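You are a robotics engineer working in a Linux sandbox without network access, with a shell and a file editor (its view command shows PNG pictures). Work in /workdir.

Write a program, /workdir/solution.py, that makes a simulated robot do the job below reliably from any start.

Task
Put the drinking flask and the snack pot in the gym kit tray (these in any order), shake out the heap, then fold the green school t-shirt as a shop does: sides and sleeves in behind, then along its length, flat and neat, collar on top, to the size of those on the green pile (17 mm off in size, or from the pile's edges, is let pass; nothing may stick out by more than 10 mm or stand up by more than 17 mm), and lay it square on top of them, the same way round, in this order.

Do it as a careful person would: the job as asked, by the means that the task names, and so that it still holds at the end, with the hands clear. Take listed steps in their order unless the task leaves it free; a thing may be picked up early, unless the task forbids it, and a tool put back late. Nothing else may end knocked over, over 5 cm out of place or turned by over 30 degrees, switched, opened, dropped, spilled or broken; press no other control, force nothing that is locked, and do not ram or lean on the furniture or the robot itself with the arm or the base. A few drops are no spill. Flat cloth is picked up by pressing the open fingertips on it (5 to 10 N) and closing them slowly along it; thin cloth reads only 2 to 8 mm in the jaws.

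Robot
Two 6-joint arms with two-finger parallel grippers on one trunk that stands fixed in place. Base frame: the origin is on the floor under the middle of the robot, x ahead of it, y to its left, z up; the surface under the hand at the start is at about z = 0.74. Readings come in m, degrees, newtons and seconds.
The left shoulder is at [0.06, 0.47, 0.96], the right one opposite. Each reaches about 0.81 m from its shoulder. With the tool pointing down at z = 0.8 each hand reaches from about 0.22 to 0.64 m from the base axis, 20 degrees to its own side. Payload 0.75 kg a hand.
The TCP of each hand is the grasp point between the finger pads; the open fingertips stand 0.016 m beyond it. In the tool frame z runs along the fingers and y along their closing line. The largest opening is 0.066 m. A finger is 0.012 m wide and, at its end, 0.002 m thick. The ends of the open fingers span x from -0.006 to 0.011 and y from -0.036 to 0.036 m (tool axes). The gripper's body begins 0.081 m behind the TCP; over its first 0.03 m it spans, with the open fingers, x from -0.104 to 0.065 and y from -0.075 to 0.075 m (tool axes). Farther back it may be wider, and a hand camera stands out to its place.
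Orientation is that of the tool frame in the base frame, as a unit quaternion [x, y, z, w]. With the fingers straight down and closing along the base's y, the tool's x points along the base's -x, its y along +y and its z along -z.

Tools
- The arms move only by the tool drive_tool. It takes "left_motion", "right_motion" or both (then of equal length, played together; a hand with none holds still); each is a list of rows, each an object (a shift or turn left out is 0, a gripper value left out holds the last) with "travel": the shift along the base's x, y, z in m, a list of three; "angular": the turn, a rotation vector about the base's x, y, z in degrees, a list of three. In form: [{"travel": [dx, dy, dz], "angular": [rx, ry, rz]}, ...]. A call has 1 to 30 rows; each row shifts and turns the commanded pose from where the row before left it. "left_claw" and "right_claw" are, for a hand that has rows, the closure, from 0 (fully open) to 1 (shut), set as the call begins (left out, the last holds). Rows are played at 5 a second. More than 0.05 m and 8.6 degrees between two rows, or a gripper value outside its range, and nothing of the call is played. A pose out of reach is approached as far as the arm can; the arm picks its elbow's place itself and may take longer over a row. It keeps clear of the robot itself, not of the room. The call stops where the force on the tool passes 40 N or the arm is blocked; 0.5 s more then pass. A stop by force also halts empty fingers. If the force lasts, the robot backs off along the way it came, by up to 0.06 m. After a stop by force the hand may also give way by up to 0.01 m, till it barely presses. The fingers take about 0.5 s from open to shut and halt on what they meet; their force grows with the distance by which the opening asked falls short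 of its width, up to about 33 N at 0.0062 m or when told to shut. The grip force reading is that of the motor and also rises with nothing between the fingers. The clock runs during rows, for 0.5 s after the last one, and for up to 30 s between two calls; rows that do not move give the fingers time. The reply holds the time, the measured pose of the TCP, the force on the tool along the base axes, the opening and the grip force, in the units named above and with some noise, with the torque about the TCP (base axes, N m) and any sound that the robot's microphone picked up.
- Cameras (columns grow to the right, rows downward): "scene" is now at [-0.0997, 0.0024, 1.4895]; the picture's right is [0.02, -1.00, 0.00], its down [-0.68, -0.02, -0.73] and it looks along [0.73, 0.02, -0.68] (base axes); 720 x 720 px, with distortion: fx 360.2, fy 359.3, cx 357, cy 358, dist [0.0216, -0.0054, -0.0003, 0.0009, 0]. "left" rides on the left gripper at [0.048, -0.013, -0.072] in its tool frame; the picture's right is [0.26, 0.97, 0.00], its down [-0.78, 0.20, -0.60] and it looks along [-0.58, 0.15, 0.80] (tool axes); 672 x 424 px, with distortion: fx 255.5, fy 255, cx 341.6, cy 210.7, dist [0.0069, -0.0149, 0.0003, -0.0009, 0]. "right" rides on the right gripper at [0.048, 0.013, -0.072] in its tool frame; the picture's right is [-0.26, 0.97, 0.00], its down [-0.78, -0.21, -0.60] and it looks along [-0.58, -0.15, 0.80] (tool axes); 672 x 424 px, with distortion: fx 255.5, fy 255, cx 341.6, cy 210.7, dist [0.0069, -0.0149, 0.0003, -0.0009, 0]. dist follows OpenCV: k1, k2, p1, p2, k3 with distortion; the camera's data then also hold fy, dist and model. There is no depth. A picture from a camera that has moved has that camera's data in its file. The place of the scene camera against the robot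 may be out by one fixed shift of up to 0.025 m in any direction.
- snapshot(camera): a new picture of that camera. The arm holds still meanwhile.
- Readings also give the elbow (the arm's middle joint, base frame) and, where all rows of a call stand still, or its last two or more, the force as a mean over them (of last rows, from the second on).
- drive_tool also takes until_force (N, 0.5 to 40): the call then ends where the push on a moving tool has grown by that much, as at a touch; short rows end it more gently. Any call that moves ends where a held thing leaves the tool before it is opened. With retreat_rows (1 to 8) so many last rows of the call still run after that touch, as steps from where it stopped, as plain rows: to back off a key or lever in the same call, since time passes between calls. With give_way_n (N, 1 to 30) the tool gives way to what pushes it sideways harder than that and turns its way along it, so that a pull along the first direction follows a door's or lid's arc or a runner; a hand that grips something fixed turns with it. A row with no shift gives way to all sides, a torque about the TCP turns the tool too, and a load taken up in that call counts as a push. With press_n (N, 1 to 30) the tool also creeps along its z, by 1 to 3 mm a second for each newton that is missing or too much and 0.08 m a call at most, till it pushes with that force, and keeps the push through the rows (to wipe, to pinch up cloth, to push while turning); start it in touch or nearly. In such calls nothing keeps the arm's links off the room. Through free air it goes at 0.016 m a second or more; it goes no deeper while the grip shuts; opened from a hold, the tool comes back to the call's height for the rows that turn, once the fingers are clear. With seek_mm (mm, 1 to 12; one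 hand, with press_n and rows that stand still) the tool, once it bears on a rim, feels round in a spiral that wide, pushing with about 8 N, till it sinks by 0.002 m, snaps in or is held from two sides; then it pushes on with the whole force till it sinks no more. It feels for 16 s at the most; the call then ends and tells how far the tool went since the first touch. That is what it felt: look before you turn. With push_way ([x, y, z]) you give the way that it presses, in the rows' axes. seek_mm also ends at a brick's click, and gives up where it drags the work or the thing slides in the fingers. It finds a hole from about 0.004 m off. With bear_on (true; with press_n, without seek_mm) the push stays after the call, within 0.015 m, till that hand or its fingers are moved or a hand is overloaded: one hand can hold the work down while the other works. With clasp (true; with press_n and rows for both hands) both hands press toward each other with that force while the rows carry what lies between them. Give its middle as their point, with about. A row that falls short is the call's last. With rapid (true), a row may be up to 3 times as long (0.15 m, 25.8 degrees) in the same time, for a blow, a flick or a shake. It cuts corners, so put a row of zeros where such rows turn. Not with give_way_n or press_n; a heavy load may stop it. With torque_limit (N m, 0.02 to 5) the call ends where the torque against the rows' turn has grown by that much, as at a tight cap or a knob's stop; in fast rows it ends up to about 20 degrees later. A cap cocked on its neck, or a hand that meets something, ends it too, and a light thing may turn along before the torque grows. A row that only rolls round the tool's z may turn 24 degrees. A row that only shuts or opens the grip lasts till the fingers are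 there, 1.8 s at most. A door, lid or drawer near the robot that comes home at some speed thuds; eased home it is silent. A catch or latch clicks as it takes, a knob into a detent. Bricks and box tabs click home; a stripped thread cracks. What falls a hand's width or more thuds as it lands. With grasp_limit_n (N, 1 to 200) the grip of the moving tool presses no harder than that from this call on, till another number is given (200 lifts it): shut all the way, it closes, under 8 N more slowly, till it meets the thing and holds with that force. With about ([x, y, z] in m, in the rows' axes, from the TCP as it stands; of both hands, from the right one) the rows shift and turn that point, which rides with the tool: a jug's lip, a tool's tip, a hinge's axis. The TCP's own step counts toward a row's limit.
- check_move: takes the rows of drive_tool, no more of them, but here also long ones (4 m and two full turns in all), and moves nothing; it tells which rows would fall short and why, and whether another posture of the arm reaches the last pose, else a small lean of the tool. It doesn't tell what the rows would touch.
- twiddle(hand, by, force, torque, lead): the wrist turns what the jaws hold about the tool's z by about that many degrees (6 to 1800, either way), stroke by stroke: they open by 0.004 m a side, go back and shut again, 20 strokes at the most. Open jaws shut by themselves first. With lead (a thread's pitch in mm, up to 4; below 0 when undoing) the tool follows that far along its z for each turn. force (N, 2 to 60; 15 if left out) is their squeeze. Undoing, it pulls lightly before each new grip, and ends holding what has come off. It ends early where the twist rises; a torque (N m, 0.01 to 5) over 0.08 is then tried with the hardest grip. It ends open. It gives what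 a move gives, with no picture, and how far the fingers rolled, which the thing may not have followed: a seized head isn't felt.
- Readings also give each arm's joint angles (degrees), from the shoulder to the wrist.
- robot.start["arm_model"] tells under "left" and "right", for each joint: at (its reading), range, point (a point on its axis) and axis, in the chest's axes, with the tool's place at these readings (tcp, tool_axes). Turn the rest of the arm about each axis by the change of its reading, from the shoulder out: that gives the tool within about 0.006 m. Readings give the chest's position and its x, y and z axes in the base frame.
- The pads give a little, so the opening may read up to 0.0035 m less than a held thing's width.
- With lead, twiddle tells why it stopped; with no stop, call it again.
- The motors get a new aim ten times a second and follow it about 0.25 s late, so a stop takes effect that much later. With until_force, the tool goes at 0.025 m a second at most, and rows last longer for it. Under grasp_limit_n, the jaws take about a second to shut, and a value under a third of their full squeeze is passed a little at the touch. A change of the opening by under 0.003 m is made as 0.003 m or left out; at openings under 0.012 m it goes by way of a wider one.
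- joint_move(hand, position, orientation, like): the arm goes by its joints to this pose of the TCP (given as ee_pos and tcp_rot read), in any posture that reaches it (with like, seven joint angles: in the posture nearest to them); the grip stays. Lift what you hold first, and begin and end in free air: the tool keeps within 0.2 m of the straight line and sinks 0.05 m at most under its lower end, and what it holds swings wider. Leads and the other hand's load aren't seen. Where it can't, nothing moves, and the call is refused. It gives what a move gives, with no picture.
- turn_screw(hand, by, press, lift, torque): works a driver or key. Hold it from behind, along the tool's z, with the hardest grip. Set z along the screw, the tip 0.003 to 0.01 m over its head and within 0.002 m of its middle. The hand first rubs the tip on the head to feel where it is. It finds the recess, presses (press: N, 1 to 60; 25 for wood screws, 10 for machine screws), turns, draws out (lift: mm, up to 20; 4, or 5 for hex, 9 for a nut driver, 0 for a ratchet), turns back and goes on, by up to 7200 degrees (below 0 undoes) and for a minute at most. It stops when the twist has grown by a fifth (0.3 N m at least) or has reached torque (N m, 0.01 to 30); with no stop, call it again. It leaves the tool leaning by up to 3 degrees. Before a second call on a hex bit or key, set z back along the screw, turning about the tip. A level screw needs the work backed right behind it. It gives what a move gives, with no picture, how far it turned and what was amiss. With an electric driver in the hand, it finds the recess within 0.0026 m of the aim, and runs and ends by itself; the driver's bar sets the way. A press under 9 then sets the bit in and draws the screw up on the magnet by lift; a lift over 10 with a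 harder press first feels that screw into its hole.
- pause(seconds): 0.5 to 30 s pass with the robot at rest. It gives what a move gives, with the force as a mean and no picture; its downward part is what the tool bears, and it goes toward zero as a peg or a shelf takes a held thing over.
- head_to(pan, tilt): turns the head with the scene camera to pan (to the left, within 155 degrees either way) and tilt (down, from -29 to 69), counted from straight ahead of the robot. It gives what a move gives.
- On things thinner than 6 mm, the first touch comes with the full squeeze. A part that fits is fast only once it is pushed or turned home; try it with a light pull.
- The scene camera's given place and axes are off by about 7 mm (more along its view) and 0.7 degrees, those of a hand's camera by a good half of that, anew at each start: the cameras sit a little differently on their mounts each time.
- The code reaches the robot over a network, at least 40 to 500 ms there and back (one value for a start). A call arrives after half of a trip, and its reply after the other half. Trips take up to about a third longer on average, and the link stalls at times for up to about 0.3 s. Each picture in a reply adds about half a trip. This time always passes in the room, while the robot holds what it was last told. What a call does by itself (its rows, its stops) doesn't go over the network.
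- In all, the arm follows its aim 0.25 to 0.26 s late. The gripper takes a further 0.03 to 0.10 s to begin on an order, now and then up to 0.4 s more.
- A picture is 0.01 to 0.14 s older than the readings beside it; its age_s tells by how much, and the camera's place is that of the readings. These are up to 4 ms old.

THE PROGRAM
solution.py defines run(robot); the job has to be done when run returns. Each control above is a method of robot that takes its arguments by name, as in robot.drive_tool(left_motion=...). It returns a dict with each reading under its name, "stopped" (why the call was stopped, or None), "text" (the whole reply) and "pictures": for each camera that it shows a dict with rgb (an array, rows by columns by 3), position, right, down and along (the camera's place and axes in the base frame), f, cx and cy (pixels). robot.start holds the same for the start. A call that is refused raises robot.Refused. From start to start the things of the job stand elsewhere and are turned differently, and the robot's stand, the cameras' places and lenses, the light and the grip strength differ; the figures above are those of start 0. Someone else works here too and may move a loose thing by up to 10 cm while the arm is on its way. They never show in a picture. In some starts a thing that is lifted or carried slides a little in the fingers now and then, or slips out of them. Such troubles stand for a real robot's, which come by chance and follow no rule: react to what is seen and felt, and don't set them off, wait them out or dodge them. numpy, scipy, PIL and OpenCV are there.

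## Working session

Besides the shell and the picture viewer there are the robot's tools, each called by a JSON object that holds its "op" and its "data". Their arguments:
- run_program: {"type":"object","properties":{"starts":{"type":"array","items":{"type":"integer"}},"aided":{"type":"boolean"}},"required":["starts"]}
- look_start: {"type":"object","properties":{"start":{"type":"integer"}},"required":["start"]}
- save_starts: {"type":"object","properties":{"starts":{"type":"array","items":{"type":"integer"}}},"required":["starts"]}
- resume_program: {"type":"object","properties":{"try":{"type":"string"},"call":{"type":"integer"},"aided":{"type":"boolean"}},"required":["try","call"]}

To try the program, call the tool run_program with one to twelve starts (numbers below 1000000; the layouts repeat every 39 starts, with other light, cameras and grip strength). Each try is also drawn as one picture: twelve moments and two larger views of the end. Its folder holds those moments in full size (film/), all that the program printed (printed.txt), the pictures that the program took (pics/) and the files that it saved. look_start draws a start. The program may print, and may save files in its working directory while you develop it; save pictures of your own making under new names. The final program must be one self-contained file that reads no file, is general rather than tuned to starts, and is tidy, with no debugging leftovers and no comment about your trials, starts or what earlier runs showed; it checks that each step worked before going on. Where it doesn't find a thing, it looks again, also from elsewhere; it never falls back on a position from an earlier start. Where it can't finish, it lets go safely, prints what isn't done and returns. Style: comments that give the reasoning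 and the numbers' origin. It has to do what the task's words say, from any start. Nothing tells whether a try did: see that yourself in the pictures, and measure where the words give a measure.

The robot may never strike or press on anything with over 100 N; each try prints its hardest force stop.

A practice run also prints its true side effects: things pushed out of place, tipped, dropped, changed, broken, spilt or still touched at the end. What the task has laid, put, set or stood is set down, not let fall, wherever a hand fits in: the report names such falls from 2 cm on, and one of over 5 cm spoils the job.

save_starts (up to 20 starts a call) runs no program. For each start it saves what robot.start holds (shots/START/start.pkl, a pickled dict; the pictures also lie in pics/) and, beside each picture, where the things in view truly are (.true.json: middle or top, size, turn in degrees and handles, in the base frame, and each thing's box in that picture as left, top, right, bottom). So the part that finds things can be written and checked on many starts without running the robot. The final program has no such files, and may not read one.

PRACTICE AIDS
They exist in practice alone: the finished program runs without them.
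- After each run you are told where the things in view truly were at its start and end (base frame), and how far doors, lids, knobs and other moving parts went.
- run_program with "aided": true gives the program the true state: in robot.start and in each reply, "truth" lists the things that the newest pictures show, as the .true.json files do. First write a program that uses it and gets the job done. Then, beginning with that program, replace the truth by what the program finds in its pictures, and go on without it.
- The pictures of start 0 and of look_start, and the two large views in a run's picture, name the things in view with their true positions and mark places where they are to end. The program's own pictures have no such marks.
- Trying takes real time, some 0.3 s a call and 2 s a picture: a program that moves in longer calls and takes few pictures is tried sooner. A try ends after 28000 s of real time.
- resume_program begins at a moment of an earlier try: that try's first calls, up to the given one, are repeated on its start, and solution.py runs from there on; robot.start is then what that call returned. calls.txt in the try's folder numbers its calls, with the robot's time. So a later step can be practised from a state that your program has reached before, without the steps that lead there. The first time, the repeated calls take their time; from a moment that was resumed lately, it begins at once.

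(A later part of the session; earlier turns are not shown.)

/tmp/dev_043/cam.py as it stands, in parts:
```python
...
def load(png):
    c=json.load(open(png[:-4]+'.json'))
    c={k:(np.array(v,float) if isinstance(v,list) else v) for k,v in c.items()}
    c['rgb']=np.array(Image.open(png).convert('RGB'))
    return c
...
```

```bash
cd /workdir/runs; for s in 045_start12 044_start43; do echo "== $s"; awk '/^STRIP/{n++} n>=2' $s/log.txt | sed -e 's/F=\[[^]]*\]//g' | cut -c1-230 | head -70; done
```

```text
== 045_start12
STRIP [6.16000e-01 1.10000e-02 1.81234e+02] 0.404 [0.16  0.168 0.176 0.182 0.184 0.187 0.192]
[1158|180.3] press_on     L [0.604 0.077 0.762] e=[ 0  1 -8] l=24  w=50.0 R [ 0.603 -0.064  0.771] e=[-4 -4  1] l=28  w=50.0
[1163|181.3] press_on     L [0.603 0.078 0.745] e=[ -1   3 -11] l=23  w=50.0 R [ 0.606 -0.062  0.746] e=[-6 -5 -1] l=27  w=50.0
[1172|182.9] press        L [0.605 0.076 0.739] e=[  1   1 -17] l=24  w=50.0 R [ 0.609 -0.06   0.745] e=[-2 -2 -2] l=28  w=50.0
[1186|184.7] grip         L [0.602 0.067 0.74 ] e=[-3 -8  7] l=24  w=3.0 R [ 0.607 -0.053  0.746] e=[-5  4  7] l=29  w=2.6
[1195|186.1] fold_length  L [0.646 0.074 0.758] e=[ -7   2 -17] l=34  w=2.9 R [ 0.648 -0.05   0.769] e=[-8 -1 -6] l=41  w=2.5
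  pic 128_scene.png [[0.668, 0.026, 0.773], [0.662, 0.004, 0.77], [0.339, 0.033, 0.747], [0.335, -0.04, 0.758]] [0.249, -0.004, 0.742] open 0.51 top 0.791
ASIDE -0.004 half 0.06
[1234|191.2] fold_length  L [0.307 0.06  0.766] e=[3 0 6] l=33  w=2.8 R [ 0.307 -0.06   0.765] e=[0 0 5] l=33  w=2.3
[1242|192.4] grip         L [0.307 0.06  0.764] e=[2 0 5] l=33  w=15.7 R [ 0.306 -0.061  0.764] e=[-2 -1  5] l=34  w=16.3
[1253|196.2] wipe_off     L [0.328 0.398 0.961] e=[-2 -2  1] l=2  w=15.7 R [ 0.324 -0.418  0.961] e=[-6  2  1] l=1  w=16.3
  pic 133_scene.png [[0.293, 0.021, 0.756], [0.319, -0.063, 0.749], [0.33, 0.032, 0.746], [0.327, -0.041, 0.751]] [0.242, -0.005, 0.742] open 0.3 top 0.778
  locate pile [ 0.366 -0.296  2.503] q=0.59 err [-9.  4.]
SHORT 0.022
[1260|200.4] push_pile    R [ 0.37  -0.419  0.763] e=[-2  0  8] l=26  w=65.5
[1263|203.0] press        R [ 0.369 -0.419  0.752] e=[-2  0 -3] l=26  w=65.5
[1268|205.8] push_pile    R [ 0.37  -0.366  0.763] e=[ 1 -6  1] l=26  w=65.6
[1272|208.8] push_pile    R [ 0.326 -0.518  0.952] e=[-4  2 -8] l=2  w=65.5
  pic 139_scene.png [[0.293, 0.021, 0.756], [0.319, -0.063, 0.749], [0.33, 0.032, 0.746], [0.327, -0.041, 0.751]] [0.242, -0.005, 0.742] open 0.3 top 0.778
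  locate pile [ 0.367 -0.274  2.691] q=0.55 err [-8. -1.]
SHORT 0.0
  pic 140_scene.png [[0.293, 0.021, 0.756], [0.319, -0.063, 0.749], [0.33, 0.032, 0.746], [0.327, -0.041, 0.751]] [0.242, -0.005, 0.742] open 0.3 top 0.778
PACKET [ 0.222 -0.006  4.637] 0.246 [0.183 0.183 0.184 0.187 0.19  0.193 0.194]
[1282|212.0] take_packet  L [0.316 0.205 0.891] e=[-4  5  1] l=11  w=15.7 R [ 0.314 -0.204  0.888] e=[-6 -4 -2] l=11  w=65.5
[1286|215.0] press_on     L [0.292 0.077 0.784] e=[2 2 6] l=11  w=47.8 R [ 0.302 -0.077  0.779] e=[ 0 -2  1] l=12  w=47.5
[1292|216.2] press_on     L [0.289 0.075 0.756] e=[2 1 5] l=11  w=47.8 R [ 0.301 -0.077  0.755] e=[-2 -3  0] l=12  w=47.5
[1310|217.8] press        L [0.289 0.075 0.745] e=[ 2  1 -5] l=11  w=47.8 R [ 0.301 -0.077  0.745] e=[ -2  -3 -10] l=12  w=47.5
[1326|219.2] take_packet  L [0.288 0.067 0.742] e=[ 0 -1  1] l=18  w=32.5 R [ 0.299 -0.071  0.744] e=[-3 -3  3] l=18  w=33.2
[1345|220.6] take_packet  L [0.287 0.063 0.74 ] e=[-2  0 -3] l=22  w=16.2 R [ 0.298 -0.063  0.744] e=[-3  0  1] l=23  w=18.5
[1363|221.9] take_packet  L [0.286 0.062 0.742] e=[-2  4 -4] l=22  w=8.6 R [ 0.297 -0.061  0.745] e=[-4 -3 -1] l=23  w=7.4
[1378|223.1] grip         L [0.287 0.062 0.742] e=[-2  4 -3] l=22  w=8.6 R [ 0.297 -0.061  0.746] e=[-4 -2  1] l=23  w=7.3
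  pic 150_scene.png [[0.291, 0.024, 0.747], [0.32, -0.061, 0.745], [0.329, 0.031, 0.745], [0.327, -0.042, 0.747]] [0.244, -0.006, 0.742] open 0.27 top 0.782
[1422|227.1] lay_on_pile  L [0.339 0.076 0.993] e=[-16 -13 -10] l=55  w=8.3 R [ 0.347 -0.063  0.991] e=[-21  13 -12] l=55  w=6.7
  pic 152_scene.png [[0.347, 0.044, 0.999], [0.348, -0.07, 0.975], [0.34, 0.041, 0.961], [0.356, -0.026, 0.956]] [0.359, 0.011, 1.039] open 0.08 top 1.055
BELOW 0.339 0.0
  locate pile [ 0.367 -0.274  2.324] q=0.55 err [-8. -1.]
END pile [ 0.367 -0.274  2.691] half 0.083
[1500|233.6] lay_on_pile  L [ 0.392 -0.212  0.85 ] e=[-14  -6  -6] l=68  w=7.9 R [ 0.403 -0.34   0.857] e=[-10   6   2] l=69  w=6.7
TROUBLE the left hand cannot reach [ 0.43  -0.206  0.825]
[1541|237.2] lay_aside    L [0.388 0.046 0.794] e=[-4 -1 -1] l=9  w=8.0 R [ 0.394 -0.079  0.794] e=[-9  1 -1] l=7  w=6.7
[1550|238.4] grip         L [0.39  0.048 0.792] e=[-2  1 -1] l=9  w=30.1 R [ 0.398 -0.083  0.792] e=[-5 -3 -2] l=6  w=29.8
[1557|241.0] park         L [0.332 0.398 0.959] e=[ 2 -2 -1] l=1  w=66.0 R [ 0.331 -0.418  0.96 ] e=[1 2 0] l=1  w=65.8
== 044_start43
STRIP [6.19e-01 1.10e-02 1.80e+02] 0.407 [0.17  0.174 0.18  0.182 0.182 0.18  0.18 ]
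[ 800|184.6] press_on     L [0.607 0.086 0.764] e=[-2  3 -6] l=24  w=49.9 R [ 0.607 -0.067  0.769] e=[-2 -2 -1] l=28  w=49.9
[ 805|185.6] press_on     L [0.608 0.084 0.746] e=[-4  4 -8] l=24  w=49.9 R [ 0.608 -0.066  0.747] e=[-3 -3 -2] l=28  w=49.9
[ 814|187.2] press        L [0.611 0.081 0.743] e=[  0   1 -11] l=25  w=50.2 R [ 0.611 -0.064  0.746] e=[ 0  0 -3] l=29  w=49.9
[ 828|189.0] grip         L [0.609 0.073 0.743] e=[-3 -7  6] l=26  w=3.4 R [ 0.608 -0.057  0.747] e=[-4  6  6] l=29  w=2.9
[ 839|190.5] fold_length  L [0.65  0.075 0.76 ] e=[ -8   3 -15] l=36  w=3.1 R [ 0.651 -0.051  0.768] e=[-7  0 -7] l=41  w=2.9
  pic 128_scene.png [[0.68, 0.046, 0.772], [0.665, -0.006, 0.762], [0.355, 0.07, 0.754], [0.353, -0.03, 0.76]] [0.258, 0.023, 0.742] open 0.51 top 0.785
ASIDE 0.009 half 0.062
[ 918|195.7] fold_length  L [0.311 0.083 0.764] e=[1 2 4] l=33  w=2.6 R [ 0.311 -0.042  0.764] e=[1 0 4] l=34  w=2.9
[ 932|197.0] grip         L [0.31  0.083 0.763] e=[-1  2  4] l=33  w=15.6 R [ 0.31  -0.043  0.763] e=[-1  0  4] l=34  w=15.8
[ 955|200.9] wipe_off     L [0.326 0.398 0.962] e=[-4 -2  2] l=2  w=15.6 R [ 0.325 -0.417  0.962] e=[-5  3  2] l=1  w=15.8
  pic 133_scene.png [[0.29, 0.082, 0.753], [0.29, -0.022, 0.749], [0.337, 0.068, 0.751], [0.328, -0.032, 0.757]] [0.242, 0.023, 0.742] open 0.29 top 0.793
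  locate pile [ 0.368 -0.308  5.243] q=0.60 err [-5.  4.]
SHORT 0.03
[ 966|205.7] push_pile    R [ 0.377 -0.429  0.761] e=[-3  1  6] l=26  w=65.8
[ 971|208.3] press        R [ 0.376 -0.429  0.749] e=[-3  2 -6] l=26  w=65.8
[ 978|211.3] push_pile    R [ 0.369 -0.365  0.758] e=[-4 -1 -1] l=26  w=65.8
[ 984|214.5] push_pile    R [ 0.325 -0.517  0.954] e=[-5  3 -6] l=2  w=65.8
  pic 139_scene.png [[0.29, 0.082, 0.753], [0.29, -0.022, 0.749], [0.337, 0.068, 0.751], [0.328, -0.032, 0.757]] [0.242, 0.023, 0.742] open 0.29 top 0.793
  locate pile [ 0.367 -0.27   6.587] q=0.59 err [-6.  2.]
SHORT 0.0
  pic 140_scene.png [[0.29, 0.082, 0.753], [0.29, -0.022, 0.749], [0.337, 0.068, 0.751], [0.328, -0.032, 0.757]] [0.242, 0.023, 0.742] open 0.29 top 0.793
PACKET [ 0.226  0.025 -3.908] 0.232 [0.199 0.198 0.197 0.195 0.193 0.183 0.179]
[ 996|217.7] take_packet  L [0.317 0.204 0.891] e=[-3  4  1] l=11  w=15.6 R [ 0.314 -0.203  0.889] e=[-6 -3 -1] l=12  w=65.8
[1001|220.7] press_on     L [0.305 0.094 0.783] e=[0 2 5] l=11  w=47.5 R [ 0.293 -0.053  0.779] e=[-2 -1  1] l=12  w=47.8
[1009|221.9] press_on     L [0.304 0.092 0.755] e=[0 3 4] l=11  w=47.5 R [ 0.293 -0.052  0.756] e=[-3 -1  1] l=12  w=47.8
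[1028|223.6] press        L [0.304 0.091 0.745] e=[ 0  2 -6] l=11  w=47.8 R [ 0.293 -0.052  0.745] e=[ -3  -1 -10] l=12  w=48.0
[1040|224.4] take_packet  L [0.302 0.086 0.744] e=[-2  4  2] l=17  w=33.4 R [ 0.293 -0.049  0.745] e=[-3 -4  4] l=18  w=32.2
[1063|225.7] take_packet  L [0.301 0.078 0.745] e=[-2  1  1] l=22  w=18.0 R [ 0.294 -0.04   0.744] e=[-3  0  1] l=23  w=18.0
[1086|227.0] take_packet  L [0.301 0.077 0.745] e=[-2  4 -1] l=22  w=7.7 R [ 0.295 -0.038  0.746] e=[-2 -2  0] l=23  w=7.9
[1106|228.3] grip         L [0.301 0.077 0.745] e=[-2  4  0] l=22  w=7.7 R [ 0.295 -0.038  0.746] e=[-2 -2  1] l=23  w=7.9
  pic 150_scene.png [[0.289, 0.077, 0.748], [0.29, -0.024, 0.745], [0.336, 0.059, 0.746], [0.328, -0.031, 0.747]] [0.241, 0.019, 0.742] open 0.26 top 0.786
[1160|232.2] lay_on_pile  L [0.362 0.083 0.977] e=[-11  -8 -12] l=55  w=7.2 R [ 0.352 -0.054  0.976] e=[-11   7 -14] l=55  w=7.2
  pic 152_scene.png [[0.372, 0.076, 0.993], [0.347, -0.032, 0.979], [0.355, 0.066, 0.945], [0.367, -0.026, 0.93]] [0.344, -0.001, 1.015] open 0.09 top 1.036
BELOW 0.261 0.0
  locate pile [ 0.367 -0.27   7.003] q=0.61 err [-6.  2.]
END pile [ 0.367 -0.27   6.587] half 0.058
[1243|238.7] lay_on_pile  L [ 0.377 -0.193  0.848] e=[-18  -6  -3] l=68  w=6.5 R [ 0.402 -0.343  0.853] e=[-12  11   2] l=69  w=7.0
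[1263|240.3] lay_on_pile  L [ 0.4   -0.191  0.811] e=[-26 -13  -2] l=69  w=6.2 R [ 0.426 -0.346  0.811] e=[-13  18   3] l=69  w=6.7
  pic 155_scene.png [[0.425, -0.187, 0.808], [0.437, -0.328, 0.81], [0.39, -0.225, 0.816], [0.381, -0.307, 0.793]] [0.472, -0.261, 0.806] open 0.28 top 0.836
[1278|241.7] grip         L [ 0.426 -0.175  0.807] e=[ 1  3 -5] l=68  w=30.2 R [ 0.432 -0.362  0.81 ] e=[-7  2  3] l=69  w=29.8
[1288|243.7] lay_on_pile  L [ 0.414 -0.102  0.881] e=[ -3   1 -20] l=67  w=30.2 R [ 0.423 -0.435  0.89 ] e=[-6  5 -6] l=69  w=29.8
[1291|246.9] lay_on_pile  L [0.378 0.062 0.859] e=[ -2   2 -11] l=35  w=66.0 R [ 0.329 -0.517  0.96 ] e=[-1  3  0] l=1  w=65.8
  pic 159_left.png
[1296|250.5] park         L [0.327 0.397 0.957] e=[-3 -3 -3] l=1  w=66.0 R [ 0.323 -0.42   0.96 ] e=[-7  0  0] l=1  w=65.8
  pic 161_scene.png [[0.426, -0.184, 0.792], [0.436, -0.299, 0.8], [0.388, -0.218, 0.808], [0.381, -0.301, 0.793]] [0.476, -0.245, 0.789] open 0.29 top 0.834
CHECK print 1380 [ 0.011 -0.004] beyond [-0.008  0.01  -0.016  0.001]
LAID shirt [0.361, -0.267, 0.803] [[0.27, -0.186, 0.814], [0.288, -0.379, 0.799], [0.484, -0.328, 0.797], [0.456, -0.164, 0.798]] 0.834
LAID pile [([0.373, -0.272, 0.777], -84.0), ([0.383, -0.267, 0.756], -85.0)]
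  pic 162_scene.png [[0.426, -0.184, 0.792], [0.436, -0.299, 0.8], [0.388, -0.218, 0.808], [0.381, -0.301, 0.793]] [0.476, -0.245, 0.789] open 0.29 top 0.834
[1308|255.0] push_pile    R [ 0.348 -0.147  0.758] e=[-5  1  3] l=24  w=65.8
[1331|257.6] press        R [ 0.347 -0.148  0.741] e=[ -6  -1 -14] l=24  w=65.8
[1361|260.8] push_pile    R [ 0.351 -0.217  0.751] e=[-9 -1 -7] l=25  w=65.8
[1373|264.2] push_pile    R [ 0.324 -0.518  0.956] e=[-6  2 -4] l=2  w=65.8
  pic 168_scene.png [[0.434, -0.231, 0.792], [0.438, -0.347, 0.8], [0.395, -0.263, 0.808], [0.383, -0.346, 0.793]] [0.481, -0.295, 0.789] open 0.28 top 0.834
BACK [ 0.003 -0.041] of 0.038
  pic 169_scene.png [[0.434, -0.231, 0.792], [0.438, -0.347, 0.8], [0.395, -0.263, 0.808], [0.383, -0.346, 0.793]] [0.481, -0.295, 0.789] open 0.28 top 0.834
END shirt [0.365, -0.309, 0.802] [[0.279, -0.223, 0.813], [0.285, -0.417, 0.798], [0.484, -0.379, 0.797], [0.465, -0.213, 0.798]] 0.834
END pile [([0.377, -0.315, 0.777], -88.0), ([0.387, -0.313, 0.756], -88.0)]
```

```bash
cd /workdir/runs; python3 - <<'E'
import pickle
for r in ('045_start12','044_start43'):
    P=pickle.load(open(r+'/pics.pkl','rb'))
    for p in P:
        if int(p['file'][:3])>=116 and 'scene' in p['file']:
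            for t in p['truth']:
                if t['name']=='green school t-shirt': print(r,p['file'],{k:v for k,v in t.items() if k in('size','centre','yaw','top_z')})
    print([t for t in P[-1]['truth'] if 'shirt' in t['name']])
E
```

```text
045_start12 122_scene.png {'centre': [0.394, 0.006, 0.747], 'top_z': 0.766}
045_start12 128_scene.png {'centre': [0.446, 0.007, 0.749], 'top_z': 0.791}
045_start12 133_scene.png {'centre': [0.367, 0.005, 0.752], 'top_z': 0.778}
045_start12 139_scene.png {'centre': [0.367, 0.005, 0.752], 'top_z': 0.778}
045_start12 140_scene.png {'centre': [0.367, 0.005, 0.752], 'top_z': 0.778}
045_start12 150_scene.png {'centre': [0.365, 0.005, 0.752], 'top_z': 0.782}
045_start12 152_scene.png {'centre': [0.346, 0.011, 0.931], 'top_z': 1.055}
[{'name': 'green school t-shirt', 'centre': [0.346, 0.011, 0.931], 'corners': [[0.321, 0.102, 0.927], [0.334, -0.087, 0.948], [0.373, -0.079, 0.886], [0.374, 0.098, 0.859]], 'top_z': 1.055, 'own_corners': [[0.347, 0.044, 0.999], [0.348, -0.07, 0.975], [0.34, 0.041, 0.961], [0.356, -0.026, 0.956]], 'lies_open': 0.08, 'neck': [0.359, 0.011, 1.039]}, {'name': 'folded green t-shirt', 'centre': [0.375, -0.273, 0.777], 'size': [0.189, 0.229, 0.021], 'yaw': -87.0, 'tilt': 0, 'foot_top_z': [0.767, 0.788]}, {'name': 'folded green t-shirt', 'centre': [0.387, -0.276, 0.756], 'size': [0.189, 0.229, 0.021], 'yaw': -89.0, 'tilt': 0, 'foot_top_z': [0.744, 0.768]}]
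044_start43 122_scene.png {'centre': [0.404, 0.012, 0.748], 'top_z': 0.772}
044_start43 128_scene.png {'centre': [0.458, 0.017, 0.748], 'top_z': 0.785}
044_start43 133_scene.png {'centre': [0.364, 0.016, 0.753], 'top_z': 0.793}
044_start43 139_scene.png {'centre': [0.364, 0.016, 0.753], 'top_z': 0.793}
044_start43 140_scene.png {'centre': [0.364, 0.016, 0.753], 'top_z': 0.793}
044_start43 150_scene.png {'centre': [0.363, 0.015, 0.753], 'top_z': 0.786}
044_start43 152_scene.png {'centre': [0.356, 0.016, 0.92], 'top_z': 1.036}
044_start43 155_scene.png {'centre': [0.36, -0.272, 0.808], 'top_z': 0.836}
044_start43 161_scene.png {'centre': [0.361, -0.267, 0.803], 'top_z': 0.834}
044_start43 162_scene.png {'centre': [0.361, -0.267, 0.803], 'top_z': 0.834}
044_start43 168_scene.png {'centre': [0.365, -0.309, 0.802], 'top_z': 0.834}
044_start43 169_scene.png {'centre': [0.365, -0.309, 0.802], 'top_z': 0.834}
[{'name': 'green school t-shirt', 'centre': [0.365, -0.309, 0.802], 'corners': [[0.279, -0.223, 0.813], [0.285, -0.417, 0.798], [0.484, -0.379, 0.797], [0.465, -0.213, 0.798]], 'top_z': 0.834, 'own_corners': [[0.434, -0.231, 0.792], [0.438, -0.347, 0.8], [0.395, -0.263, 0.808], [0.383, -0.346, 0.793]], 'lies_open': 0.28, 'neck': [0.481, -0.295, 0.789]}, {'name': 'folded green t-shirt', 'centre': [0.377, -0.315, 0.777], 'size': [0.189, 0.229, 0.021], 'yaw': -88.0, 'tilt': 0, 'foot_top_z': [0.767, 0.788]}, {'name': 'folded green t-shirt', 'centre': [0.387, -0.313, 0.756], 'size': [0.189, 0.229, 0.021], 'yaw': -88.0, 'tilt': 0, 'foot_top_z': [0.744, 0.768]}]
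```

```bash
cd /workdir; python3 /tmp/t/tv.py 044 43 139,155,161,169 4 0.2 0.54 -0.45 -0.11 0.0007 0.066; ls runs/044_start43 runs/044_start43/film; cat /tmp/t/tv.py
```

```text
runs/044_start43:
cal.pkl
calls.txt
film
film.png
log.txt
pics
pics.pkl
pile.pkl
printed.txt
solution.py
states.pkl

runs/044_start43/film:
00_0s.png
01_22s.png
02_41s.png
03_59s.png
04_89s.png
05_117s.png
06_146s.png
07_181s.png
08_215s.png
09_251s.png
10_264s.png
11_265s.png
"""tv.py RUN START n1,n2,.. [cols] [x0 x1 y0 y1 px h] : top views with truth marks"""
import sys; sys.path.insert(0,'/workdir/dev')
from off import *
ns=load('motion','camera')
d=rundir(sys.argv[1],sys.argv[2]); fix=cal(d)[0]; P=pickle.load(open(d+'/pics.pkl','rb'))
S=[p for p in P if 'scene' in p['file']]
a=[float(x) for x in sys.argv[5:]] or [.19,.72,-.3,.34,.0012,.005]
ims=[];L=[]
for n in sys.argv[3].split(','):
    p=S[int(n)] if n[0]=='-' else [p for p in S if int(p['file'][:3])==int(n)][0]
    v=ns['View'](picture(f"{d}/pics/{p['file']}"),fix)
    im,dr,to=plan(ns,v,x=a[:2],y=a[2:4],px=a[4],h=a[5])
    for t in p['truth'] or []:
        if t['name']=='green school t-shirt':
            for k,c in enumerate(t['own_corners']+[t['neck']]):
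                u,w=to(c); dr.ellipse((u-2,w-2,u+2,w+2),outline=(255,255,255)); dr.text((u+4,w),'HHSSN'[k]+'%d'%round((c[2]-.74)*1000),fill=(255,255,255))
            L.append('%s top %.3f open %.2f'%(p['file'][:3],t['top_z'],t['lies_open'])); break
    else: L.append(p['file'][:3])
    ims.append(im)
mont(ims,int(sys.argv[4]) if len(sys.argv)>4 else 2,'/tmp/p.png',L)
```

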